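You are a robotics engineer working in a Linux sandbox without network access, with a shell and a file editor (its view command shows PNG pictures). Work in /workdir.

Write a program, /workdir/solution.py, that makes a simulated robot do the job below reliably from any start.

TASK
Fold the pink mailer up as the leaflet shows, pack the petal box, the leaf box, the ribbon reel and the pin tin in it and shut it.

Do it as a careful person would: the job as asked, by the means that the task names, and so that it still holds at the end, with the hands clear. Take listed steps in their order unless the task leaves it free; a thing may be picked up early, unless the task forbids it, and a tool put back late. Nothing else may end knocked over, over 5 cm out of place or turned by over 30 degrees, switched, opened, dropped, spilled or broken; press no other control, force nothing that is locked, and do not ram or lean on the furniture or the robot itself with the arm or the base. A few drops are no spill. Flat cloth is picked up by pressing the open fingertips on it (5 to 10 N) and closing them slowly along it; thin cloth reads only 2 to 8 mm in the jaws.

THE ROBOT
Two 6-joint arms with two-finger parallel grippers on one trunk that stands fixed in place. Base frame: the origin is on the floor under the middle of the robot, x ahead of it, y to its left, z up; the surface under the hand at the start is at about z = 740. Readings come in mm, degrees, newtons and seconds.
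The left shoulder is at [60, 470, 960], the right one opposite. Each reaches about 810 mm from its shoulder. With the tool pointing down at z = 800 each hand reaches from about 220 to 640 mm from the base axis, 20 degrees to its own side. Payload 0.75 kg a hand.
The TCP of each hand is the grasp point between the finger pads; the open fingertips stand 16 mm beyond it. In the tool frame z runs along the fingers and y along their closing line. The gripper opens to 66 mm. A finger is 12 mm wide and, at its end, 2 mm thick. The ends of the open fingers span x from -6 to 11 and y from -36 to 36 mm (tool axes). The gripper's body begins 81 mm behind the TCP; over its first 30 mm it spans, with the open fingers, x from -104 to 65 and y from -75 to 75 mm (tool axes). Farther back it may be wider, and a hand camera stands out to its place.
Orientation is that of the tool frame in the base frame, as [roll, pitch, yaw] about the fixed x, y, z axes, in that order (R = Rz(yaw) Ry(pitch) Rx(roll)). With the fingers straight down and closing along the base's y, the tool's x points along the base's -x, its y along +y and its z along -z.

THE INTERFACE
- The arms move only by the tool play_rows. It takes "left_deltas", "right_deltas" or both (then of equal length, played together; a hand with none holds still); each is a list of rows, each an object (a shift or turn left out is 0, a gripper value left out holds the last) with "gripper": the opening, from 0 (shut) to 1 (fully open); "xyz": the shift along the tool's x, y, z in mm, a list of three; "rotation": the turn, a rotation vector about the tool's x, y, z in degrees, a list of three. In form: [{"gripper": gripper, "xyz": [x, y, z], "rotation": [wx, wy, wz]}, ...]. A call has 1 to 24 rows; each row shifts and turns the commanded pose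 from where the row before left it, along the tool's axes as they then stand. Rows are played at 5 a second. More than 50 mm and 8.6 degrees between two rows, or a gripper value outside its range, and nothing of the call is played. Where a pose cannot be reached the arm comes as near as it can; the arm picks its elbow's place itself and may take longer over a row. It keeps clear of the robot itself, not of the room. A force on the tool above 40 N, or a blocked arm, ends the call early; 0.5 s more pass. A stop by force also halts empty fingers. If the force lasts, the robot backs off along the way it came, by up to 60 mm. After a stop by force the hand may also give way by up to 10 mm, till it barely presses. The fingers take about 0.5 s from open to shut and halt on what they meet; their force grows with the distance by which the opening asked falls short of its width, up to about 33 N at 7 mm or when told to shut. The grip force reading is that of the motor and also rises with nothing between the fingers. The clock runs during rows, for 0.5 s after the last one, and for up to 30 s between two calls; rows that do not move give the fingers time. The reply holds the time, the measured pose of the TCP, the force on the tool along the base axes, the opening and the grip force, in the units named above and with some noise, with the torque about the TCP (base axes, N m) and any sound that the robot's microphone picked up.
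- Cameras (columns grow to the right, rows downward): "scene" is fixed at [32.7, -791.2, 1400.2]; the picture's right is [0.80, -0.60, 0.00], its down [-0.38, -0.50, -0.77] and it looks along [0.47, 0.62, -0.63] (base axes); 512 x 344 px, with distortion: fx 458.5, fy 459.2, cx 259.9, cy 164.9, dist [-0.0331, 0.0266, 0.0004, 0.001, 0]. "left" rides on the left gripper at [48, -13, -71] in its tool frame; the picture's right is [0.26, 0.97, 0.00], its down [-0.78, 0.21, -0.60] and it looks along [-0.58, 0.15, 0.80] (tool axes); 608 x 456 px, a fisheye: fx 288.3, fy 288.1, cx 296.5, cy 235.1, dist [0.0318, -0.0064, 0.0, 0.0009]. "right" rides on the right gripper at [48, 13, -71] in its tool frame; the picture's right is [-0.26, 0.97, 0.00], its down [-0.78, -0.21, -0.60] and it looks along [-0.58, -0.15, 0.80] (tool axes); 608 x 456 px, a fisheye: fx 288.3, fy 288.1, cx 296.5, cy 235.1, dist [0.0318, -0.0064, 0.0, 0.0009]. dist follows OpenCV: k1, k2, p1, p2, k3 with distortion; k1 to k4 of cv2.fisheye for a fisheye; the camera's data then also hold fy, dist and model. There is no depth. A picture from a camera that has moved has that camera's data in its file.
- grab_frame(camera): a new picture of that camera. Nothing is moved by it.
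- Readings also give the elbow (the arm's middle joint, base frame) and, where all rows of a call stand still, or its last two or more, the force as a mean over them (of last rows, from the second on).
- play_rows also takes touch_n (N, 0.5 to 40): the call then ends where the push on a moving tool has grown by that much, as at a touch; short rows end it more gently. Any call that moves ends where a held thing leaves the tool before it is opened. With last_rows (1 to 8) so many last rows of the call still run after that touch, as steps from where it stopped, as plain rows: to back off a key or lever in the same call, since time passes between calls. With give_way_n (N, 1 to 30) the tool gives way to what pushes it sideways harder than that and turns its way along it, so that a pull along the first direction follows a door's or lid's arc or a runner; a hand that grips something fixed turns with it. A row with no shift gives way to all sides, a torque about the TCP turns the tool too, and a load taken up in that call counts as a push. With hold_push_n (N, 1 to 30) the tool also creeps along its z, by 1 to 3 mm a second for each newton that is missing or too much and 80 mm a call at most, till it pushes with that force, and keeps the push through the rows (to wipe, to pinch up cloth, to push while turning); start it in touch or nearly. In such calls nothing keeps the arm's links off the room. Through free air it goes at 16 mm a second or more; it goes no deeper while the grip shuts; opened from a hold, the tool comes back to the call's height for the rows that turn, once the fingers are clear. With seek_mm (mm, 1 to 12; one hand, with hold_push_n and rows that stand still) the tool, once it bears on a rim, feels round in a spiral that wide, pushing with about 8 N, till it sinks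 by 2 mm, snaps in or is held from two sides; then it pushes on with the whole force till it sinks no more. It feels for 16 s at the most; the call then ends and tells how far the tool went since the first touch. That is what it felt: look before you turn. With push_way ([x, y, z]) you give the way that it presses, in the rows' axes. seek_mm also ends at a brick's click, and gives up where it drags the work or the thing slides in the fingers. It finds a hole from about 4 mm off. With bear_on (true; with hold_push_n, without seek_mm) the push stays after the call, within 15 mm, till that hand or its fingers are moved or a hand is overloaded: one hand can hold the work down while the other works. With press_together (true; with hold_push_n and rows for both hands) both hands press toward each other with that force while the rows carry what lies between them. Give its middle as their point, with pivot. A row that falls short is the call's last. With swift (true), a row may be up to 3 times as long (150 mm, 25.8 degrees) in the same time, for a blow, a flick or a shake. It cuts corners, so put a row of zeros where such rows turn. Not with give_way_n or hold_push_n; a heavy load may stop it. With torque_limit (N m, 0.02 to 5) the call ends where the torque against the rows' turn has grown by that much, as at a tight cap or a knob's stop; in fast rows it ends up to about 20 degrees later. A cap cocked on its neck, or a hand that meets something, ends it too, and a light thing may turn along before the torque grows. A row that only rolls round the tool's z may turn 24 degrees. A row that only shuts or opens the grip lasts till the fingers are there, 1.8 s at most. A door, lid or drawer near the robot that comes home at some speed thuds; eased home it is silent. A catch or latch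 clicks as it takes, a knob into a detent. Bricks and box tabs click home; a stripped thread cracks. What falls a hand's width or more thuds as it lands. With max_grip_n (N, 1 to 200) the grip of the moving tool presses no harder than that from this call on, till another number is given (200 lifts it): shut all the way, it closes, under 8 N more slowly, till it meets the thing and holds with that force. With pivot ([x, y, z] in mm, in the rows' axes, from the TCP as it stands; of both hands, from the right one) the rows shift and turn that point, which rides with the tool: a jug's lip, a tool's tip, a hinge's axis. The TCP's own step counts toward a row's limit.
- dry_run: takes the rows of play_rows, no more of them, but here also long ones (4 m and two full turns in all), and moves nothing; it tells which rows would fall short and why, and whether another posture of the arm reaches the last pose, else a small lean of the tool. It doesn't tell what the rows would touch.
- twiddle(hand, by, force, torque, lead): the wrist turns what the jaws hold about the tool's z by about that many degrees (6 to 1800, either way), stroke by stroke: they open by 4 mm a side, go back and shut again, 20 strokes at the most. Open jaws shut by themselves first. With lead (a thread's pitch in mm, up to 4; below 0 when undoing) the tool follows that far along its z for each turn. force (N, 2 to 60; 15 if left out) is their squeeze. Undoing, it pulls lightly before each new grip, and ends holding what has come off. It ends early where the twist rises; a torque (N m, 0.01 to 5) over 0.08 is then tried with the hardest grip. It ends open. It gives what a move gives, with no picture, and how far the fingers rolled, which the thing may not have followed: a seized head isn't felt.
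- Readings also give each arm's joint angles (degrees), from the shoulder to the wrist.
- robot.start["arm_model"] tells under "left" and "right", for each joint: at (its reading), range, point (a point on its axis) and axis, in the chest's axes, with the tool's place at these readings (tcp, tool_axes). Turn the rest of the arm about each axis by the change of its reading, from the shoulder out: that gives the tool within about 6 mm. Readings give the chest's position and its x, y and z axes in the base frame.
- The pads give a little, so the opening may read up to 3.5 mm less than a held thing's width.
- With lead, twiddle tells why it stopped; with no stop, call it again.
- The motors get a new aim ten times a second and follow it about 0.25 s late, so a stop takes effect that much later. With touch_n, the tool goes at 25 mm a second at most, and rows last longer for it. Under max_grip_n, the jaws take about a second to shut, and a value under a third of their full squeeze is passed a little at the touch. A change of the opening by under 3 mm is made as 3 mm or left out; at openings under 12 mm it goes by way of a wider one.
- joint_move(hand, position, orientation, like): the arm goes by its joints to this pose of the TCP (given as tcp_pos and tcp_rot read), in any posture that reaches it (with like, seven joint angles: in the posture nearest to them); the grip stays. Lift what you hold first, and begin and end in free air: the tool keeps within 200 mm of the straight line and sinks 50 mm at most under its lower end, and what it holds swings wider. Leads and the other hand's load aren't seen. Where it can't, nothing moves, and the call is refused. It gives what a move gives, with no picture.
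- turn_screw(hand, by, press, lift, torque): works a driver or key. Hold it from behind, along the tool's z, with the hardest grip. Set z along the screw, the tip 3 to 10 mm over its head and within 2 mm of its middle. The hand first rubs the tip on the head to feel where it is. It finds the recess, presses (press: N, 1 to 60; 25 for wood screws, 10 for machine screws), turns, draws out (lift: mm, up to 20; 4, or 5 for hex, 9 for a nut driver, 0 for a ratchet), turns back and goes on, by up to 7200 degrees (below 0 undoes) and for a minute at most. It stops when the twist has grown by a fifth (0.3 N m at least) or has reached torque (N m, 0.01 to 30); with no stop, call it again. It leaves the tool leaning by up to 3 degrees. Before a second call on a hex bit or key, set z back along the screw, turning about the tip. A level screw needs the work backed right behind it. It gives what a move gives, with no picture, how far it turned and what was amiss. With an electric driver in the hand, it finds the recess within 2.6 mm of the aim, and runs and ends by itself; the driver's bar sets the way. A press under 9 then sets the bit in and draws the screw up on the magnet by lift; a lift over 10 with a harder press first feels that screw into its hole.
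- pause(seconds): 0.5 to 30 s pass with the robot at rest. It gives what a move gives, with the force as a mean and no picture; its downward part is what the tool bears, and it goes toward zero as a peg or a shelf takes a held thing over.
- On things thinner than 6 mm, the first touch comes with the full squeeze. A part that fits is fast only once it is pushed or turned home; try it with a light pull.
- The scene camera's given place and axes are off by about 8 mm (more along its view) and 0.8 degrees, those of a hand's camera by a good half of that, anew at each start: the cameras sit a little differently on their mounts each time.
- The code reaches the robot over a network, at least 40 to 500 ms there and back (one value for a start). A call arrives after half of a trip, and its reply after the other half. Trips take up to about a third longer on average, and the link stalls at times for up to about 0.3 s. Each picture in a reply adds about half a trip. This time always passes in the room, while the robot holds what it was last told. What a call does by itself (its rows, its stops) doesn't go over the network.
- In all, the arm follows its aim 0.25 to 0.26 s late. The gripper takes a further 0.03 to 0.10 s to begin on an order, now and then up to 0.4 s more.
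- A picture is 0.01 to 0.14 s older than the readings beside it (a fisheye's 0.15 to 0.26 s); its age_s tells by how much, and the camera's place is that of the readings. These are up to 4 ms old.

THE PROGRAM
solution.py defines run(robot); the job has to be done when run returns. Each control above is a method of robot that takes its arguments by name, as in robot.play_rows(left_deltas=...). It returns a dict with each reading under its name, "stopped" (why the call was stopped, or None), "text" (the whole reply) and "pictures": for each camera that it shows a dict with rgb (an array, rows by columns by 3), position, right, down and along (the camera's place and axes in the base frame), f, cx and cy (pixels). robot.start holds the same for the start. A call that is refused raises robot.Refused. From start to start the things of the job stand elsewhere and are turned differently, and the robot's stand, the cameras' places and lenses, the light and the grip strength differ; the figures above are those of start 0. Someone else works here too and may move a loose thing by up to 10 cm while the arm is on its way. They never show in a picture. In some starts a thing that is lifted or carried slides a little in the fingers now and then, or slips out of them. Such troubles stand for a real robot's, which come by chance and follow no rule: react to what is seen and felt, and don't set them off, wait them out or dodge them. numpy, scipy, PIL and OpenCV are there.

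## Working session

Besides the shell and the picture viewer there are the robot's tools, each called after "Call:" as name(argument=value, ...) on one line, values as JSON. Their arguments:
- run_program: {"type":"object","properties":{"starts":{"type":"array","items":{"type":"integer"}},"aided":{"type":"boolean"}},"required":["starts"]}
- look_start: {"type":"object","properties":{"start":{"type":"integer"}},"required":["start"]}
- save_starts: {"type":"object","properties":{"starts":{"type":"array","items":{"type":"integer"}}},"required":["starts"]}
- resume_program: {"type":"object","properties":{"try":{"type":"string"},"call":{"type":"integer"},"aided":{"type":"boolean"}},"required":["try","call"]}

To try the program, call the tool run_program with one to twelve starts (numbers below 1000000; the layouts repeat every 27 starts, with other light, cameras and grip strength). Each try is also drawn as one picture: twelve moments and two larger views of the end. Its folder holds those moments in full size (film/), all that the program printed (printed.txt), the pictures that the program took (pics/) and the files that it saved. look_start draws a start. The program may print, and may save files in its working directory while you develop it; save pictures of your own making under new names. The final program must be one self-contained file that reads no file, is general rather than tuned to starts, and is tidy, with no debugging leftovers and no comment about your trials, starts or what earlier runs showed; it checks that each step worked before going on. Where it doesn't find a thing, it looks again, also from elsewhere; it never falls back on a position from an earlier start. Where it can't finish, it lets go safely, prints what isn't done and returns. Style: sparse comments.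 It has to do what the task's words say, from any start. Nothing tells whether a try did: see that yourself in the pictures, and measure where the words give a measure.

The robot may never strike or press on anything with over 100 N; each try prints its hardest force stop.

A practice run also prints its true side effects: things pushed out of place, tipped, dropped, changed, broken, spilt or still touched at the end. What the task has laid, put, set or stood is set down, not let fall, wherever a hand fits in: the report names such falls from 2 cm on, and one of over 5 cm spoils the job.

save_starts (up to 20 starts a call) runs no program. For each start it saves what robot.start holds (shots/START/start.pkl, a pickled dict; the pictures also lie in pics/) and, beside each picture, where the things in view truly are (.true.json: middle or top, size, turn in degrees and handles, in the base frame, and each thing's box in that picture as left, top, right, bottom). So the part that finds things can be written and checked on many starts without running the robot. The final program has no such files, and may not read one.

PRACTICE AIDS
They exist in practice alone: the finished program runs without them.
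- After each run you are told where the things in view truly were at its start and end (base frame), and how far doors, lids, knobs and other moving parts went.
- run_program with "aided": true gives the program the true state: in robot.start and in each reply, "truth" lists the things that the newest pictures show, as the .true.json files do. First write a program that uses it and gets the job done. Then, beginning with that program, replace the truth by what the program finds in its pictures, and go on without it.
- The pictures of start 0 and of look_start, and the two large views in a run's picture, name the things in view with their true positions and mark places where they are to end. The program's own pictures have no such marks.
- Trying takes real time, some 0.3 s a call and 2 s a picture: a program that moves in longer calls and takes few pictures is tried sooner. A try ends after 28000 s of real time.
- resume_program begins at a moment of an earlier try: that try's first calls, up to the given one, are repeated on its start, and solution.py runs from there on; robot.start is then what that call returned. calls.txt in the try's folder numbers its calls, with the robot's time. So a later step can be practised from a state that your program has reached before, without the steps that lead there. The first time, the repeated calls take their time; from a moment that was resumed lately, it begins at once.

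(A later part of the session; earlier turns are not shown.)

```bash
cd /workdir; cat src/c_model.py; cat src/d_calib.py
```

```text
# ---------------------------------------------------------------- the mailer

# The mailer's frame: origin in the middle of the floor, x to the right, y toward the lid, z up.
CARD = 2.8
HALF_L, HALF_W, EAR_X, WALL_H, LID_L, WING_X = 88.3, 54.5, 85.0, 52.8, 105.4, 77.3


def mirrored(points):
    return [(-x, y) for x, y in reversed(points)]


def make_panels():
    """Name: parent, a point and the axis of its crease, outline on the flat blank, cut edges."""
    notch = [(10.3 * cos(a), -107.7 + 10.3 * sin(a)) for a in (180, 135, 90, 45, 0)]
    flap = [(72.6, 212.7), (72.6, 240), (70.1, 249), (63, 256.9), (52, 260.5)]
    slots = [edge for x in (-81.8, 81.8) for y in (-28.6, 28.6) for edge in (
        [(x - 2.2, y - 10.5), (x - 2.2, y + 10.5)], [(x + 2.2, y + 10.5), (x + 2.2, y - 10.5)],
        [(x + 1.5, y - 11.4), (x - 1.5, y - 11.4)], [(x - 1.5, y + 11.4), (x + 1.5, y + 11.4)])]
    rim = [(-85, -107.7)] + notch + [(85, -107.7)]
    panels = {
        'floor': (None, None, None, [(-88.3, -54.5), (88.3, -54.5), (88.3, 54.5), (-88.3, 54.5)], slots),
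        'front': ('floor', (0, -54.5), -EX, rim + [(85, -54.5), (-85, -54.5)], [rim]),
        'back': ('floor', (0, 54.5), EX, [(-85, 54.5), (85, 54.5), (85, 107.3), (-85, 107.3)], []),
        'lid': ('back', (0, 107.3), EX, [(-77.3, 107.3), (77.3, 107.3), (77.3, 212.7), (-77.3, 212.7)], []),
        'flap': ('lid', (0, 212.7), EX, flap + mirrored(flap), [flap + mirrored(flap)])}
    ear = [(85, 58), (131, 58), (135.5, 62), (135.5, 89.5), (110, 104), (85, 105.4)]
    front_ear = [(x, -y) for x, y in reversed(ear)]
    wing = [(77.3, 108.5), (84, 111), (91.6, 115), (100.1, 122.4), (110, 135), (121, 154), (121.1, 191.5), (77.3, 206.7)]
    outer = [(88.3, -56), (141.4, -56), (141.4, 56), (88.3, 56)]
    inner = [(148.1, -51.7), (199.4, -48.9), (199.4, 48.9), (148.1, 51.7)]
    for name, parent, x, outline, cuts in (
            ('front ear', 'front', 85, front_ear, [front_ear]),
            ('back ear', 'back', 85, ear, [ear]),
            ('wing', 'lid', 77.3, wing, [wing[1:]]),
            ('outer', 'floor', 88.3, outer, [outer[:2], outer[2:]]),
            ('top', 'outer', 141.4, [(141.4, -52), (148.1, -51.7), (148.1, 51.7), (141.4, 52)], []),
            ('inner', 'top', 148.1, inner, [inner[:2] + [(199.4, -41)], [(199.4, -15), (199.4, 15)], [(199.4, 41)] + inner[2:]])):
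        own = parent in ('outer', 'top')
        panels['right ' + name] = ('right ' * own + parent, (x, 0), -EY, outline, cuts)
        panels['left ' + name] = ('left ' * own + parent, (-x, 0), EY, mirrored(outline), [mirrored(c) for c in cuts])
    return panels


def edge_samples(cuts, spacing=4.0):
    points, normals = [], []
    for cut in cuts:
        for a, b in zip(np.array(cut[:-1], float), np.array(cut[1:], float)):
            n, t = max(1, int(norm(b - a) / spacing)), unit(b - a)
            points += [np.r_[a + (b - a) * (i + 0.5) / n, 0] for i in range(n)]
            normals += [vec(t[1], -t[0], 0)] * n
    return np.reshape(points, (-1, 3)), np.reshape(normals, (-1, 3))


PANELS = make_panels()
CREASES = [name for name in PANELS if name != 'floor']
EDGES = {name: edge_samples(panel[4]) for name, panel in PANELS.items()}
FLAT_POINTS, FLAT_NORMALS = (np.concatenate([e[i] for e in EDGES.values()]) for i in (0, 1))


class Mailer:
    def __init__(self, x, y, yaw):
        self.state = dict.fromkeys(CREASES, 0.0)
        self.state.update(x=x, y=y, yaw=yaw)

    def frames(self, **changes):
        """For each panel, the turn and shift that take it from the flat blank to where it is."""
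        s = {**self.state, **changes}
        out = {'floor': (rot_z(s['yaw']), vec(s['x'], s['y'], TABLE + CARD / 2))}
        for name in CREASES:
            parent, point, axis = PANELS[name][:3]
            R, p = out[parent]
            turn, point = rot(axis * s[name]), vec(*point, 0)
            out[name] = R @ turn, p + R @ (point - turn @ point)
        return out

    @property
    def R(self):
        return rot_z(self.state['yaw'])

    def at(self, x, y, z=0.0):
        """The world's point for a point in the mailer's frame; z counts from the table."""
        return self.R @ vec(x, y, z) + vec(self.state['x'], self.state['y'], TABLE)

    def local(self, p):
        return (p - self.at(0, 0)) @ self.R


# ---------------------------------------------------------------- edges in pictures

def prepare(camera):
    if hasattr(camera, 'pink'):
        return
    rgb = camera.rgb.astype(np.float32)
    camera.light = rgb.sum(-1)
    camera.pink = np.maximum(rgb[..., 0] - rgb[..., 1], 0)
    dark = (cv2.blur(camera.light, (3, 3)) < 130).astype(np.uint8)
    camera.hidden = cv2.dilate(cv2.erode(dark, np.ones((13, 13))), np.ones((19, 19)))


def find_edges(camera, points, tangents, normals, reach):
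    """Searches across each projected edge point for the place where pink ends."""
    prepare(camera)
    uv = camera.project(points)
    t = camera.project(points + tangents) - uv
    n = np.stack([t[:, 1], -t[:, 0]], 1) / (np.linalg.norm(t, axis=1)[:, None] + 1e-9)
    n *= np.sign(((camera.project(points + normals) - uv) * n).sum(1))[:, None]
    s = np.arange(-reach - 4, reach + 4.01, 0.5)
    grid = (uv[:, None] + n[:, None] * s[None, :, None]).transpose(2, 0, 1)[::-1]
    pink, light = (map_coordinates(image, grid, order=1) for image in (camera.pink, camera.light))
    drop = -gaussian_filter1d(pink, 1.5, axis=1, order=1)
    k = (drop * np.exp(-0.5 * (s / (0.9 * reach)) ** 2))[:, 6:-6].argmax(1) + 6
    i = np.arange(len(points))
    before, peak, after = drop[i, k - 1], drop[i, k], drop[i, k + 1]
    found = uv + n * (s[k] + 0.5 * np.clip((before - after) / (2 * (before - 2 * peak + after) - 1e-9), -1, 1))[:, None]
    ok = (pink[i, k - 5] > 0.06 * light[i, k - 5]) & (peak > 1.5) & (peak >= np.maximum(before, after))
    ok &= np.minimum(pink[i, k + 2], pink[i, k + 5]) < 0.55 * pink[i, k - 5]
    ok &= (found > 4).all(1) & (found < camera.size - 5).all(1)
    ok &= map_coordinates(camera.hidden, found.T[::-1], order=0, cval=1) == 0
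    return found, n, ok


def flat_edges(state):
    R = rot_z(state[2])
    normals = FLAT_NORMALS @ R.T
    return FLAT_POINTS @ R.T + vec(state[0], state[1], TABLE + CARD), np.cross(EZ, normals), normals


def solve(residuals, x, prior, spread, scale, rounds=4):
    """Robust least squares with a Gaussian prior; gives the solution, its residuals and its covariance."""
    x = x.copy()
    for _ in range(rounds):
        r = residuals(x)
        J = np.stack([(residuals(x + 0.02 * e) - r) / 0.02 for e in np.eye(len(x))], 1)
        step = np.zeros(len(x))
        for _ in range(3):
            w = 1 / (scale ** 2 + (r + J @ step) ** 2)
            H = J.T @ (J * w[:, None]) + np.diag(spread ** -2.0)
            step = -np.linalg.solve(H, J.T @ (w * r) + (x - prior) / spread ** 2)
        x += step
        if np.abs(step).max() < 0.3:
            break
    return x, residuals(x), np.linalg.inv(H)


# ---------------------------------------------------------------- finding the blank, calibrating the arms

def pink_mask(rgb):
    r, g, b = cv2.blur(rgb.astype(np.float32), (3, 3)).transpose(2, 0, 1)
    light = r + g + b
    return (r - g > 0.055 * light) & (g > 0.45 * r) & (b > 0.82 * g) & (light > 130)


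def green_mask(rgb):
    r, g, b = cv2.blur(rgb.astype(np.float32), (3, 3)).transpose(2, 0, 1)
    return (g - r > 0.02 * (r + g + b)) & (g > b)


def top_view(camera, image, xs, ys, z=TABLE):
    X, Y = np.meshgrid(xs, ys, indexing='ij')
    uv = camera.project(np.stack([X, Y, np.full_like(X, z)], -1)).astype(np.float32)
    return cv2.remap(image, uv[..., 0], uv[..., 1], cv2.INTER_LINEAR)


def match_blank(cameras, yaws, middle, reach, cell=5.0):
    """The place and turn at which the flat blank best covers pink and leaves the table green."""
    half = int(300 / cell)
    xs, ys = (c + cell * np.arange(-half - int(reach / cell), half + int(reach / cell) + 1) for c in middle[:2])
    evidence = sum(top_view(c, pink_mask(c.rgb).astype(np.float32) - green_mask(c.rgb), xs, ys) for c in cameras)
    best = (-np.inf,)
    for yaw in yaws:
        shape = np.zeros((2 * half + 1, 2 * half + 1), np.uint8)
        for panel in PANELS.values():
            corners = np.array(panel[3]) @ rot_z(yaw)[:2, :2].T / cell + half
            cv2.fillPoly(shape, [np.round(corners[:, ::-1] * 16).astype(np.int32)], 1, shift=4)
        shape = 2.0 * shape - cv2.dilate(shape, np.ones((9, 9)))
        _, score, _, (j, i) = cv2.minMaxLoc(cv2.matchTemplate(evidence, shape.astype(np.float32), cv2.TM_CCORR))
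        best = max(best, (score * cell ** 2, xs[i + half], ys[j + half], float(yaw)))
    return best[0], vec(*best[1:])


def align_camera(camera, blank):
    """Finds the flat blank's edges in one picture by moving the camera freely until they fit."""
    _, seen = match_blank([camera], blank[2] + np.arange(-18, 19, 2), blank, 60, 4.0)
    turn = rot_z(blank[2] - seen[2])
    p = turn @ (camera.p - vec(*seen[:2], 0)) + vec(*blank[:2], 0)
    R, x = turn @ camera.R, np.zeros(6)
    camera.p, camera.R = p, R
    points, tangents, normals = flat_edges(blank)
    for reach in (30, 20, 12, 8, 5, 3):
        found, n, ok = find_edges(camera, points, tangents, normals, reach)

        def residuals(x):
            camera.p, camera.R = p + x[:3], rot(x[3:]) @ R
            return ((camera.project(points[ok]) - found[ok]) * n[ok]).sum(1)

        if ok.sum() < 50:
            return False
        x, r, _ = solve(residuals, x, np.zeros(6), vec(15, 15, 15, 4, 4, 4), reach / 6)
    good = np.abs(r) < 1
    keep = np.flatnonzero(ok)[good]
    camera.matches = keep, found[keep], n[keep]
    return good.mean() > 0.8 and good.sum() > 60


def finger_edges(width):
    """Points, tangents and inward points along the open fingers' outlines, in the tool's frame."""
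    lines = (((-1.5, 0, 16.1), (-23.0, 5.9, -44.1), np.linspace(0.03, 1, 14)),
             ((8.3, 2.3, 16.1), (16.5, 19.4, -24.1), np.linspace(0.05, 1, 14)),
             ((-1.5, 0, 16.1), (8.3, 0, 16.1), np.linspace(0.2, 0.8, 5)))
    rows = []
    for mirror in (vec(1, 1, 1), vec(1, -1, 1)):
        for a, b, shares in lines:
            a, b, inside = ((vec(*v) + EY * width / 2) * mirror for v in (a, b, (4, 3, -4)))
            t = unit(b - a)
            rows += [(p, t, inside + t * ((p - inside) @ t)) for p in a + (b - a) * shares[:, None]]
    return np.array(rows).transpose(1, 0, 2)


def fit_mount(arm, cameras):
    """Where the hand's camera really sits, from how it sees the hand's own fingers."""
    (p, R), x = arm.mount, np.zeros(6)
    points, tangents, inside = finger_edges(arm.width)
    camera, i = cameras[0], np.arange(len(points))
    for other in cameras:
        prepare(other)
    light = np.mean([other.light for other in cameras], 0)

    def seen(x, points):
        camera.p, camera.R = p + x[:3], rot(x[3:]) @ R
        return camera.project(points)

    for reach in (50, 40, 25, 15, 8, 4, 3):
        uv = seen(x, points)
        t = seen(x, points + tangents) - uv
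        n = np.stack([t[:, 1], -t[:, 0]], 1) / np.linalg.norm(t, axis=1)[:, None]
        n *= np.sign(((uv - seen(x, inside)) * n).sum(1))[:, None]
        s = np.arange(-reach - 3, reach + 3.01, 0.5)
        v = map_coordinates(light, (uv[:, None] + n[:, None] * s[None, :, None]).transpose(2, 0, 1)[::-1], order=1, mode='nearest')
        rise = gaussian_filter1d(v, 1.5, axis=1, order=1)
        k = (rise / (np.roll(v, 5, 1) + 30) * np.exp(-0.5 * (s / reach) ** 2))[:, 6:-6].argmax(1) + 6
        k += np.stack([rise[i, k + j] for j in range(-2, 3)], 1).argmax(1) - 2
        before, peak, after = rise[i, k - 1], rise[i, k], rise[i, k + 1]
        found = uv + n * (s[k] + 0.5 * np.clip((before - after) / (2 * (before - 2 * peak + after) - 1e-9), -1, 1))[:, None]
        x, r, _ = solve(lambda x: ((seen(x, points) - found) * n).sum(1)[peak > 5] / 2, x, np.zeros(6),
                        vec(4, 4, 5, 0.3, 0.3, 0.3), reach / 10)
    arm.mount = p + x[:3], rot(x[3:]) @ R
    return float(np.median(np.abs(r)) * 2)


def fit_arms(arms, cameras, blank, mounts):
    """Joint offsets, camera mounts and the blank's place from the edges found in all pictures."""
    def residuals(x):
        for arm, mount, own in zip(arms, mounts, (x[3:15], x[15:])):
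            arm.offset = own[:6].copy()
            arm.mount = mount[0] + own[6:9], rot(own[9:]) @ mount[1]
        points, out = flat_edges(x[:3])[0], []
        for camera in cameras:
            camera.arm.place_camera(camera, camera.q)
            keep, found, n = camera.matches
            out.append(((camera.project(points[keep]) - found) * n).sum(1) / 6)
        return np.concatenate(out)

    prior = np.r_[blank, np.zeros(24)]
    spread = np.r_[30, 30, 5, [1, 1, 1, 3, 3, 6, 0.3, 0.3, 0.3, 0.25, 0.25, 0.25] * 2]
    x = prior
    for scale in (3, 0.6, 0.2):
        x, r, _ = solve(residuals, x, prior, spread, scale, 6)
    return x[:3], float(np.median(np.abs(r)) * 6)
```

```bash
cd /workdir; cat exp/dev.py exp/cal.py exp/e3.py util.py mont.py
```

```text
# ---- development harness
import pickle, base64, zlib
np.set_printoptions(precision=1, suppress=True, linewidth=200)
class Counted:
    def __init__(s, robot, n=0):
        s._r=robot; s.n=n; s.start=robot.start; s.Refused=robot.Refused; s.truth={}; s.note(robot.start); s.log=[]
    def note(s, r):
        for t in r.get('truth') or []: s.truth[t['name'].replace('pink mailer ','')]=t
    def __getattr__(s, name):
        if name.startswith('_'): raise AttributeError(name)
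        def call(**kw):
            r=getattr(s._r,name)(**kw); s.n+=1; s.note(r)
            extra={k:v for k,v in r.items() if not k.startswith(('left','right','chest')) and k not in ('stopped','text','time_s','truth','pictures','taken')}
            if extra: print('   [%d]'%s.n, extra)
            return r
        return call
SHORT={'front wall':'F','back wall':'B','lid':'L','tuck flap':'T'}
for _s in HANDS:
    for _k,_v in {'front ear':'fe','back ear':'be','outer wall':'o','wall top':'t','inner wall':'i','lid wing':'w'}.items(): SHORT[_s+' '+_k]=_s[0].upper()+_v
def tline(body):
    T=body.robot.truth; now={t['name'].replace('pink mailer ','') for t in body.reply.get('truth') or []}
    m=T.get('pink mailer')
    return ('' if m is None else f"M{m['centre']} {m['yaw']} t{m['tilt']} ")+' '.join(f"{v}={T[k]['now']:.0f}" for k,v in SHORT.items() if k in now and abs(T[k]['now'])>0.6)
def show(body, arm, tag='', m=None):
    p,R=arm.pose(); t,Rt=arm.target()
    f=(lambda v:v) if m is None else (lambda v:v@m.R)
    print(f"[{body.robot.n}] {tag} {arm.hand[0]} p",p if m is None else m.local(p),'e',f(p-t),'F',f(arm.force),'w',arm.width,'|',tline(body))
def save(name, body, *rest):
    r=body.robot; reply=body.reply; body.robot=None; body.reply=None
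    pickle.dump((r.n,r.truth,body,rest),open(f'ck_{name}.pkl','wb')); body.robot=r; body.reply=reply; print('checkpoint',name,'call',r.n)
class _U(pickle.Unpickler):
    def find_class(s, mod, name):
        return globals()[name] if name in ('Body','Arm','Mailer','Job','Camera','Thing') else super().find_class(mod,name)
def restore(robot):
    import io
    n,truth,body,rest=_U(io.BytesIO(zlib.decompress(base64.b64decode(CK)))).load()
    body.robot=Counted(robot,n); body.robot.truth={**truth,**body.robot.truth}; body.reply=robot.start
    if 'left_tcp_pos' in robot.start: body.take(robot.start)
    return (body,)+tuple(rest)
import sys as _sys, types as _types
_m=_sys.modules.setdefault('devmod',_types.ModuleType('devmod'))
for _c in ('Body','Arm','Mailer','Job','Camera','Thing'):
    if _c in globals(): globals()[_c].__module__='devmod'; setattr(_m,_c,globals()[_c])
DOWN=frame(-EZ,x=-EX)
def calibrate(body):
    arms=[body.left,body.right]
    for a in arms: body.jump(a,a.joints_for(vec(300,380*a.side,980),DOWN))
    sc,blank=match_blank([body.picture('scene')],range(-180,180,4),(350,0),200)
    C=[]
    for a in arms:
        s=a.side; y=blank[1]*0.5; own=[]
        for p,z,x in [([380,30*s,880],[0.2,-0.3*s,-1],[-1,0,0]),([330,0,850],[0.2,-0.3*s,-1],[-1,s,0]),([320,20*s,815],[0.0,-0.7*s,-1],[0,s,0]),([300,50*s,830],[0,0,-1],[1,s,0]),([290,50*s,830],[-0.25,0,-1],[-1,0,0]),
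                      ([330,120*s,810],[0,0.1*s,-1],[-1,-0.6*s,0]),([370,80*s,830],[0.6,0,-1],[-1,0,0])]:
            q=a.joints_for(vec(*p)+y*EY,frame(z,x=x))
            if q is None: print('skip',p); continue
            st=a.swing(q,200); body.play({a:st+st[-1:]*2}); print(a.hand,q,'miss',np.round((a.aim-a.q)*100),'lag',a.lag)
            own.append(body.picture(a.hand))
        print('mount res',fit_mount(a,own))
        for c in own:
            a.place_camera(c,c.q)
            if align_camera(c,blank): C.append(c)
        body.play({a:a.swing(a.joints_for(vec(300,380*a.side,940),DOWN),200)})
    mounts=[a.mount for a in arms]
    blank,res=fit_arms(arms,C,blank,mounts); np.set_printoptions(precision=2); print('blank',blank,res,len(C),[(a.offset,a.mount[0]-m[0]) for a,m in zip(arms,mounts)])
    np.set_printoptions(precision=1); pickle.dump((C,blank,mounts),open('calpics.pkl','wb')) if False else 0
    return Mailer(*blank)
def run(robot):
    body=Body(Counted(robot)); m=calibrate(body); L,R=body.left,body.right
    body.play({a:a.stay(1) for a in (L,R)})
    save('cal',body,m)
    pics=[]
    body.play({L:L.swing(L.joints_for(vec(400,90,900),frame([0.3,-0.5,-1],x=[-1,0,0])),grip=0)})
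    body.play({R:R.swing(R.joints_for(vec(400,-70,950),frame([0.0,1,-0.9],x=[0,-1,-1])))})
    q0=L.aim.copy()
    for g,rolls in ((0,(-120,-75,-30,15,60,105,150)),(66,(150,60,15,-30))):
        for q6 in rolls:
            body.play({L:L.swing(np.r_[q0[:5],q6],grip=g)+L.stay(3)}); c=body.picture('right'); c.arm=None
            pics.append((c.rgb,c.p,c.R,forward('left',L.q+L.offset),L.width))
    pickle.dump(pics,open('grip.pkl','wb'))
    body.play({L:L.swing(L.joints_for(vec(300,380,940),DOWN))})
    D=frame([0.0,0.3,-1],x=[-1,0,0]); p=m.at(0,0,20)
    body.play({R:R.swing(R.joints_for(p+[0,0,60],D),grip=0)})
    for d in ([0,0,0],[10,0,0],[0,0,0],[0,10,0],[0,0,0],[0,0,10],[0,0,0],[3,0,0],[3,3,0],[3,3,-3]):
        body.move(R,p+d,D,speed=40); show(body,R,'moved',m); n=body.robot.n; body.settle(R); show(body,R,f'  settled {body.robot.n-n}',m)
    for z in (8,5,3,1):
        body.move(R,m.at(0,0,z),D,speed=20); show(body,R,f'z{z}',m)
    for f in ([0,0,-2],[0,0,-5],[0,0,-10],[0,0,-15],[3,0,-15],[-3,0,-15],[0,3,-15],[0,-3,-15],[0,0,-5]):
        body.play({R:R.stay(2,push=f)+R.stay(4,push=f)[-1:]*4}); show(body,R,f'push{f}'); print('      dq',R.aim-R.q, 'cmd-meas',R.command[0]-R.reading[0])
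        if f[2]==-15 and f[0]==f[1]==0: body.picture('right')
    body.move(R,m.at(0,0,40),D,push=[0,0,0])
import glob, json, pickle, sys, time
for f in sorted(glob.glob('/workdir/src/[a-y]_*.py')): exec(compile(open(f).read(),f,'exec'))
from mont import mont
np.set_printoptions(precision=1, suppress=True, linewidth=200)
def load(path):
    d=json.load(open(path+'.json')); d['rgb']=cv2.imread(path+'.png')[...,::-1].copy(); return d
def rpy(r): return Rotation.from_euler('xyz', r, degrees=True).as_matrix()
def truth(s):
    th={}
    for c in ['scene','left','right']:
        for t in json.load(open(f'/workdir/shots/{s}/pics/000_{c}.true.json'))['things']: th[t['name']]=t
    return th
import sys, cv2, numpy as np
def mont(files, cols, scale, out, label=True):
    ims=[cv2.imread(f) if isinstance(f,str) else f for f in files]
    h=max(i.shape[0] for i in ims); w=max(i.shape[1] for i in ims)
    H,W=int(h*scale),int(w*scale)
    rows=(len(ims)+cols-1)//cols
    M=np.zeros((rows*H,cols*W,3),np.uint8)
    for k,i in enumerate(ims):
        r=cv2.resize(i,(int(i.shape[1]*scale),int(i.shape[0]*scale)),interpolation=cv2.INTER_CUBIC if scale>1 else cv2.INTER_AREA)
        if label and isinstance(files[k],str): cv2.putText(r,files[k][-28:],(3,12),0,0.4,(0,255,255),1)
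        M[(k//cols)*H:(k//cols)*H+r.shape[0],(k%cols)*W:(k%cols)*W+r.shape[1]]=r
    cv2.imwrite(out,M)
if __name__=='__main__':
    mont(sys.argv[4:],int(sys.argv[2]),float(sys.argv[3]),sys.argv[1])
```

View /workdir/start0/pics/000_scene.png

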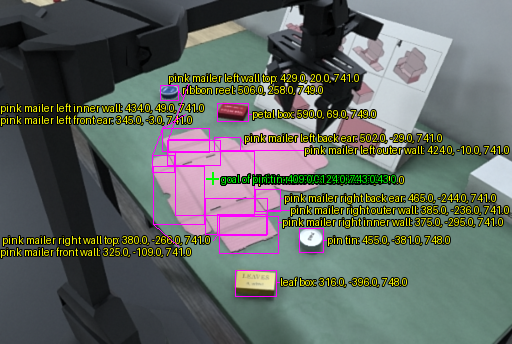

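```bash
cd /workdir; ls v | head -100; ls runs/007_start17 runs/007_start17/pics runs/007_start17/film; cat runs/007_start17/printed.txt | head -80; cat shots/17/pics/000_scene.true.json | head -c 5000
```

```text
a.png
b.png
runs/007_start17:
calls.txt
ck_cal.pkl
film
film.png
grip.pkl
pics
printed.txt
solution.py

runs/007_start17/film:
00_0s.png
01_19s.png
02_32s.png
03_58s.png
04_79s.png
05_96s.png
06_110s.png
07_133s.png
08_157s.png
09_185s.png
10_206s.png
11_234s.png

runs/007_start17/pics:
000_left.json
000_left.png
000_right.json
000_right.png
000_scene.json
000_scene.png
003_scene.json
003_scene.png
005_left.json
005_left.png
008_left.json
008_left.png
010_left.json
010_left.png
013_left.json
013_left.png
017_left.json
017_left.png
019_left.json
019_left.png
022_left.json
022_left.png
026_right.json
026_right.png
028_right.json
028_right.png
031_right.json
031_right.png
033_right.json
033_right.png
037_right.json
037_right.png
039_right.json
039_right.png
042_right.json
042_right.png
053_right.json
053_right.png
057_right.json
057_right.png
060_right.json
060_right.png
062_right.json
062_right.png
065_right.json
065_right.png
069_right.json
069_right.png
073_right.json
073_right.png
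077_right.json
077_right.png
080_right.json
080_right.png
082_right.json
082_right.png
085_right.json
085_right.png
150_right.json
150_right.png
left [50.4 23.1 92.4  2.9 44.8 50.3] miss [ -14. -109.   -4.  -15.    1.  -44.] lag [ 1.  1. -1.  1. -1.  1.]
left [58.2 25.1 95.4 -1.  39.7 14.6] miss [ -11. -101.  -53.   59.    1.  -45.] lag [ 1.  1.  1. -1. -1. -1.]
left [ 48.3  24.8 110.6  54.7  27.9 -87.4] miss [  18. -109.  -41.  -36.   11.   46.] lag [-1. -1.  1.  1. -1. -1.]
left [ 58.3  28.   92.3  -0.   59.7 -76.7] miss [  -1. -114.  -25.   27.  -15.  -42.] lag [ 1.  1. -1. -1.  1.  1.]
left [53.3 32.8 85.3 11.9 70.8 48.5] miss [   9. -101.  -28.  -31.  -19.  -23.] lag [-1.  1. -1.  1.  1.  1.]
left [50.6 26.6 99.5 -4.3 58.4 83.8] miss [   2. -119.  -88.    8.   68.  -11.] lag [-1. -1.  1. -1. -1.  1.]
left [ 60.2  24.  106.  -42.2  41.6  90.4] miss [ -12.  -76. -119.   59.   45.  -89.] lag [ 1. -1.  1. -1. -1.  1.]
mount res 0.10625487297009992
right [55.8 34.1 73.6  0.2 52.4 57.3] miss [-11. -79. -85. -27.  21. -31.] lag [ 1.  1. -1.  1. -1.  1.]
right [62.7 36.6 75.2 -2.9 48.5 19.9] miss [   5. -105.  -57.   30.   -3.   50.] lag [ 1.  1.  1. -1. -1. -1.]
right [ 54.7  33.   95.1  43.   29.1 -69.4] miss [   4. -141.  -38.   33.    0.  -18.] lag [-1. -1.  1.  1. -1. -1.]
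right [ 62.7  39.7  71.2  -0.   69.1 -72.3] miss [   6. -109.  -18.   26.  -41.   37.] lag [ 1.  1. -1. -1.  1. -1.]
right [58.  44.9 63.  12.1 79.9 55.1] miss [  -0. -133.   13.  -20.  -40.  -10.] lag [-1.  1. -1.  1.  1.  1.]
right [56.2 36.3 81.8 -3.5 66.6 88.5] miss [   3. -157.  -52.   14.   40.  -21.] lag [-1. -1.  1. -1. -1.  1.]
right [ 64.7  34.2  87.6 -37.2  50.3  87. ] miss [  -2. -133.  -52.    2.   -8.   50.] lag [ 1. -1.  1. -1. -1. -1.]
mount res 0.06286236902313139
blank [314.5   48.08 -88.56] 0.2848021941056266 14 [(array([-0.41, -0.53,  1.  ,  1.75, -2.19,  9.06]), array([0.15, 0.03, 0.3 ])), (array([-1.39, -0.12, -0.35,  3.14,  1.48,  2.67]), array([ 0.13,  0.03, -0.06]))]
checkpoint cal call 36
[68] moved r p [ 8.  -5.   3.6] e [  8.   -5.  -16.4] F [ 3.1 -1.6  2.5] w 0.0 | M[313.0, 48.0, 741.0] -88.0 t0 
[72]   settled 4 r p [ 1.  -0.5 20.6] e [ 1.  -0.5  0.6] F [ 0.9 -1.1 -3.2] w 0.0 | M[313.0, 48.0, 742.0] -88.0 t0 
[73] moved r p [ 0.4 10.8 23.5] e [0.1 0.8 3.5] F [ 6.8 -5.3  2.2] w 0.0 | M[313.0, 48.0, 742.0] -88.0 t0 
[77]   settled 4 r p [-0.5  8.3 18.5] e [-0.7 -1.7 -1.5] F [ 7.4 -5.2  2.1] w 0.0 | M[313.0, 48.0, 742.0] -88.0 t0 
[78] moved r p [ 3.6 -2.4  9. ] e [  3.6  -2.4 -11. ] F [-4.8  2.5 -0.5] w 0.0 | M[313.0, 48.0, 742.0] -88.0 t0 
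[82]   settled 4 r p [ 5.8 -1.7  6.4] e [  5.8  -1.7 -13.6] F [ 5.7 -2.9  2.6] w 0.0 | M[313.0, 48.0, 742.0] -88.0 t0 
[83] moved r p [-3.  -1.9  5.8] e [  7.   -2.1 -14.2] F [ 8.  -4.   1.8] w 0.0 | M[313.0, 48.0, 742.0] -88.0 t0 
[86]   settled 3 r p [-10.4   0.6  19.9] e [-0.4  0.4 -0.1] F [-0.3 -0.3 -3.9] w 0.0 | M[313.0, 48.0, 742.0] -88.0 t0 
[87] moved r p [ 2.1 -0.  16.9] e [ 2.1 -0.  -3.1] F [-8.5  4.2 -3. ] w 0.0 | M[313.0, 48.0, 742.0] -88.0 t0 
[91]   settled 4 r p [ 2.3 -0.4 12.9] e [ 2.3 -0.4 -7.1] F [-1.6  0.7 -2. ] w 0.0 | M[313.0, 48.0, 742.0] -88.0 t0 
[92] moved r p [ 4.6  0.2 18.9] e [  4.6   0.2 -11.1] F [-0.6 -0.1 -4.5] w 0.0 | M[313.0, 48.0, 742.0] -88.0 t0 
[96]   settled 4 r p [-0.  -0.7 30. ] e [-0.  -0.7  0. ] F [ 0.5  0.8 -3.1] w 0.0 | M[313.0, 48.0, 742.0] -88.0 t0 
[97] moved r p [-2.3  0.9 26.8] e [-2.3  0.9  6.8] F [0.6 0.3 3.8] w 0.0 | M[313.0, 48.0, 742.0] -88.0 t0 
[99]   settled 2 r p [-0.3  0.7 19.9] e [-0.3  0.7 -0.1] F [-1.6 -0.1  1.4] w 0.0 | M[313.0, 48.0, 742.0] -88.0 t0 
[100] moved r p [ 2.2  2.8 19.1] e [ 2.2 -0.2 -0.9] F [ 3.7 -2.7  2.6] w 0.0 | M[313.0, 48.0, 742.0] -88.0 t0 
[104]   settled 4 r p [ 1.1  1.9 16.1] e [ 1.  -1.1 -3.9] F [ 1.3 -1.7 -0.7] w 0.0 | M[313.0, 48.0, 742.0] -88.0 t0 
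[105] moved r p [ 0.5  3.2 16.4] e [ 3.4  0.2 -3.6] F [ 5.1 -2.6  1.3] w 0.0 | M[313.0, 48.0, 742.0] -88.0 t0 
[109]   settled 4 r p [-0.2  1.3 14.5] e [ 2.7 -1.8 -5.5] F [-6.1  3.7 -1.2] w 0.0 | M[313.0, 48.0, 742.0] -88.0 t0 
[110] moved r p [ 1.4  1.2 12.3] e [ 4.3 -1.8 -4.7] F [ 1.  -1.2  1.6] w 0.0 | M[313.0, 48.0, 742.0] -88.0 t0 
[114]   settled 4 r p [ 1.5 -1.2 10.8] e [ 4.4 -4.3 -6.2] F [-4.5  1.2 -0.8] w 0.0 | M[313.0, 48.0, 742.0] -88.0 t0 
[115] z8 r p [ 3.7 -2.2  3.4] e [ 3.7 -2.2 -4.6] F [1.2 0.4 4.6] w 0.0 | M[313.0, 48.0, 741.0] -88.0 t0 
[116] z5 r p [ 3.7 -2.1  3.2] e [ 3.7 -2.1 -1.8] F [ 4.2 -1.6  8.8] w 0.0 | M[313.0, 48.0, 741.0] -88.0 t0 
[117] z3 r p [ 3.5 -2.   3. ] e [ 3.5 -2.   0. ] F [ 9.1 -4.3 13.6] w 0.0 | M[313.0, 48.0, 741.0] -88.0 t0 
[118] z1 r p [ 1.5 -1.3  3.3] e [ 1.5 -1.3  2.3] F [ 9.2 -5.3 13.2] w 0.0 | M[314.0, 50.0, 741.0] -88.0 t0 
[119] push[0, 0, -2] r p [313.5  46.9 743.2] e [-1.  -1.2  2.2] F [-4.6 -9.2 15.6] w 0.0 | M[314.0, 51.0, 741.0] -88.0 t0 
      dq [ 0.   0.4 -0.3 -0.2 -0.3  0.4] cmd-meas [-0.9 -1.3 -6.4]
[120] push[0, 0, -5] r p [313.5  46.9 743.2] e [-1.  -1.2  2.2] F [-2.1 -5.1 17.2] w 0.0 | M[314.0, 51.0, 741.0] -88.0 t0 
      dq [ 0.   0.4 -0.3 -0.2 -0.3  0.4] cmd-meas [ -2.2  -4.9 -11.6]
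[121] push[0, 0, -10] r p [313.5  46.8 743.3] e [-1.  -1.3  2.3] F [-1.3 -1.1 19.6] w 0.0 | M[314.0, 51.0, 741.0] -88.0 t0 
      dq [ 0.   0.5 -0.4 -0.1 -0.3  0.5] cmd-meas [ -4.3 -10.9 -20.3]
[122] push[0, 0, -15] r p [313.5  46.8 743.3] e [-1.  -1.3  2.3] F [-3.3 -4.5 26.1] w 0.0 | M[314.0, 51.0, 741.0] -88.0 t0 
      dq [ 0.   0.4 -0.3 -0.1 -0.3  0.7] cmd-meas [ -6.4 -17.  -28.7]
[124] push[3, 0, -15] r p [313.5  46.8 743.3] e [-1.  -1.3  2.3] F [-6.6  1.2 25.4] w 0.0 | M[314.0, 51.0, 741.0] -88.0 t0 
      dq [-0.4  0.4 -0.1  1.5 -0.5  0.3] cmd-meas [ 17.4 -26.9 -27.8]
[125] push[-3, 0, -15] r p [313.5  46.8 743.2] e [-1.  -1.2  2.2] F [ 7.  -1.6 23.4] w 0.0 | M[314.0, 51.0, 741.0] -88.0 t0 
      dq [ 0.2  0.3 -0.1 -0.6 -0.6  0.5] cmd-meas [-30.6  -8.3 -29.5]
[126] push[0, 3, -15] r p [313.6  46.9 743.2] e [-0.9 -1.2  2.2] F [ -3.  -10.1  25.6] w 0.0 | M[314.0, 51.0, 741.0] -88.0 t0 
      dq [ 0.2  0.3 -0.  -0.6 -0.7  0.5] cmd-meas [-15.9  -7.  -25.2]
[127] push[0, -3, -15] r p [313.5  46.6 743.3] e [-1.  -1.5  2.3] F [-2.6  2.3 24. ] w 0.0 | M[314.0, 51.0, 741.0] -88.0 t0 
      dq [-0.1  0.3  0.   0.6 -0.8  0.4] cmd-meas [  2.5 -27.2 -32. ]
[128] push[0, 0, -5] r p [313.6  46.9 743.2] e [-0.9 -1.2  2.2] F [ 0.9 -0.5 15.2] w 0.0 | M[314.0, 51.0, 741.0] -88.0 t0 
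      dq [-0.1  0.4 -0.2  0.3 -0.4  0.4] cmd-meas [ -2.3  -5.  -11.7]
{"time_s": 0.0, "things": [{"name": "pink mailer", "centre": [313.0, 48.0, 741.0], "size": [176.0, 109.0, 3.0], "yaw": -88.0, "tilt": 0, "foot_top_z": [740.0, 743.0], "box": [273, 180, 339, 238]}, {"name": "petal box", "centre": [377.0, 341.0, 749.0], "size": [70.0, 48.0, 18.0], "yaw": -130.0, "tilt": 0, "foot_top_z": [740.0, 758.0], "box": [205, 271, 250, 309]}, {"name": "pink mailer inside", "top": [317.0, 48.0, 743.0], "size": [132.0, 82.0], "yaw": -88.0}, {"name": "leaf box", "centre": [284.0, -254.0, 748.0], "size": [66.0, 36.0, 17.0], "yaw": -111.0, "tilt": 0, "foot_top_z": [740.0, 757.0], "box": [338, 135, 362, 153]}, {"name": "ribbon reel", "centre": [543.0, 245.0, 749.0], "size": [50.0, 50.0, 18.0], "yaw": -92.0, "tilt": 0, "foot_top_z": [740.0, 758.0], "box": [168, 220, 192, 242]}, {"name": "pin tin", "centre": [466.0, -199.0, 748.0], "size": [43.0, 43.0, 17.0], "yaw": -123.0, "tilt": 0, "foot_top_z": [740.0, 757.0], "box": [277, 135, 292, 146]}, {"name": "pink mailer left inner wall", "centre": [307.0, 222.0, 741.0], "handles": [[307.0, 241.0, 741.0]], "moves": "turns", "axis": [1.0, 0.03, 0.0], "pivot": [308.0, 196.0, 741.0], "now": 0.0, "shut_open": [90.0, 0.0], "box": [258, 243, 313, 275]}, {"name": "pink mailer left wall top", "centre": [308.0, 193.0, 741.0], "moves": "turns", "axis": [1.0, 0.03, 0.0], "pivot": [308.0, 190.0, 741.0], "now": 0.0, "shut_open": [90.0, 0.0], "box": [266, 241, 314, 256]}, {"name": "pink mailer left outer wall", "centre": [309.0, 163.0, 741.0], "moves": "turns", "axis": [1.0, 0.03, 0.0], "pivot": [310.0, 137.0, 741.0], "now": -0.0, "shut_open": [90.0, 0.0], "box": [265, 225, 321, 255]}, {"name": "pink mailer left back ear", "centre": [389.0, 160.0, 741.0], "handles":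 [[384.0, 178.0, 741.0]], "moves": "turns", "axis": [1.0, 0.03, 0.0], "pivot": [392.0, 136.0, 741.0], "now": 0.0, "shut_open": [90.0, 0.0], "box": [250, 218, 273, 238]}, {"name": "pink mailer right wall top", "centre": [318.0, -96.0, 741.0], "moves": "turns", "axis": [-1.0, -0.03, 0.0], "pivot": [318.0, -93.0, 741.0], "now": 0.0, "shut_open": [90.0, 0.0], "box": [305, 167, 343, 178]}, {"name": "pink mailer right inner wall", "centre": [319.0, -126.0, 741.0], "handles": [[320.0, -144.0, 741.0]], "moves": "turns", "axis": [-1.0, -0.03, 0.0], "pivot": [318.0, -100.0, 741.0], "now": 0.0, "shut_open": [90.0, 0.0], "box": [305, 158, 346, 176]}, {"name": "pink mailer right front ear", "centre": [237.0, -63.0, 741.0], "handles": [[242.0, -82.0, 741.0]], "moves": "turns", "axis": [-1.0, -0.03, 0.0], "pivot": [234.0, -39.0, 741.0], "now": -0.0, "shut_open": [90.0, 0.0], "box": [341, 179, 361, 195]}, {"name": "pink mailer right outer wall", "centre": [317.0, -67.0, 741.0], "moves": "turns", "axis": [-1.0, -0.03, 0.0], "pivot": [316.0, -40.0, 741.0], "now": -0.0, "shut_open": [90.0, 0.0], "box": [297, 169, 344, 190]}, {"name": "pink mailer left front ear", "centre": [230.0, 154.0, 741.0], "handles": [[233.0, 173.0, 741.0]], "moves": "turns", "axis": [1.0, 0.03, 0.0], "pivot": [229.0, 130.0, 741.0], "now": -0.0, "shut_open": [90.0, 0.0], "box": [318, 236, 346, 258]}, {"name": "pink mailer left lid wing", "centre": [471.0, 150.0, 741.0], "handles": [[482.0, 167.0, 741.0]], "moves": "turns", "axis": [1.0, 0.03, 0.0], "pivot": [469.0, 131.0, 741.0], "now": 0.0, "shut_open": [90.0, 0.0], "box": [213, 205, 252, 223]}]}
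```

```bash
cd /workdir; python3 mont.py v/a.png 3 0.9 runs/007_start17/pics/{005_left,010_left,022_left,026_right,042_right,150_right}.png; cat runs/007_start17/calls.txt | head -40 | cut -c1-200
```

```text
1 1.5 s joint_move
2 3.3 s joint_move
3 3.5 s grab_frame
4 7.3 s play_rows
5 7.6 s grab_frame
6 10.8 s play_rows
7 11.1 s grab_frame
8 14.9 s play_rows
9 15.1 s grab_frame
10 18.8 s play_rows
11 19.1 s grab_frame
12 24.7 s play_rows
13 25.9 s play_rows
14 26.1 s grab_frame
15 29.0 s play_rows
16 29.2 s grab_frame
17 32.3 s play_rows
18 32.5 s grab_frame
19 36.4 s play_rows
20 40.4 s play_rows
21 40.6 s grab_frame
22 43.8 s play_rows
23 44.1 s grab_frame
24 47.7 s play_rows
25 48.0 s grab_frame
26 51.6 s play_rows
27 51.9 s grab_frame
28 57.5 s play_rows
29 58.7 s play_rows
30 58.9 s grab_frame
31 61.8 s play_rows
32 62.0 s grab_frame
33 65.1 s play_rows
34 65.3 s grab_frame
35 69.6 s play_rows
36 70.7 s play_rows
37 74.1 s play_rows
38 79.0 s play_rows
39 84.5 s play_rows
40 89.7 s play_rows
```

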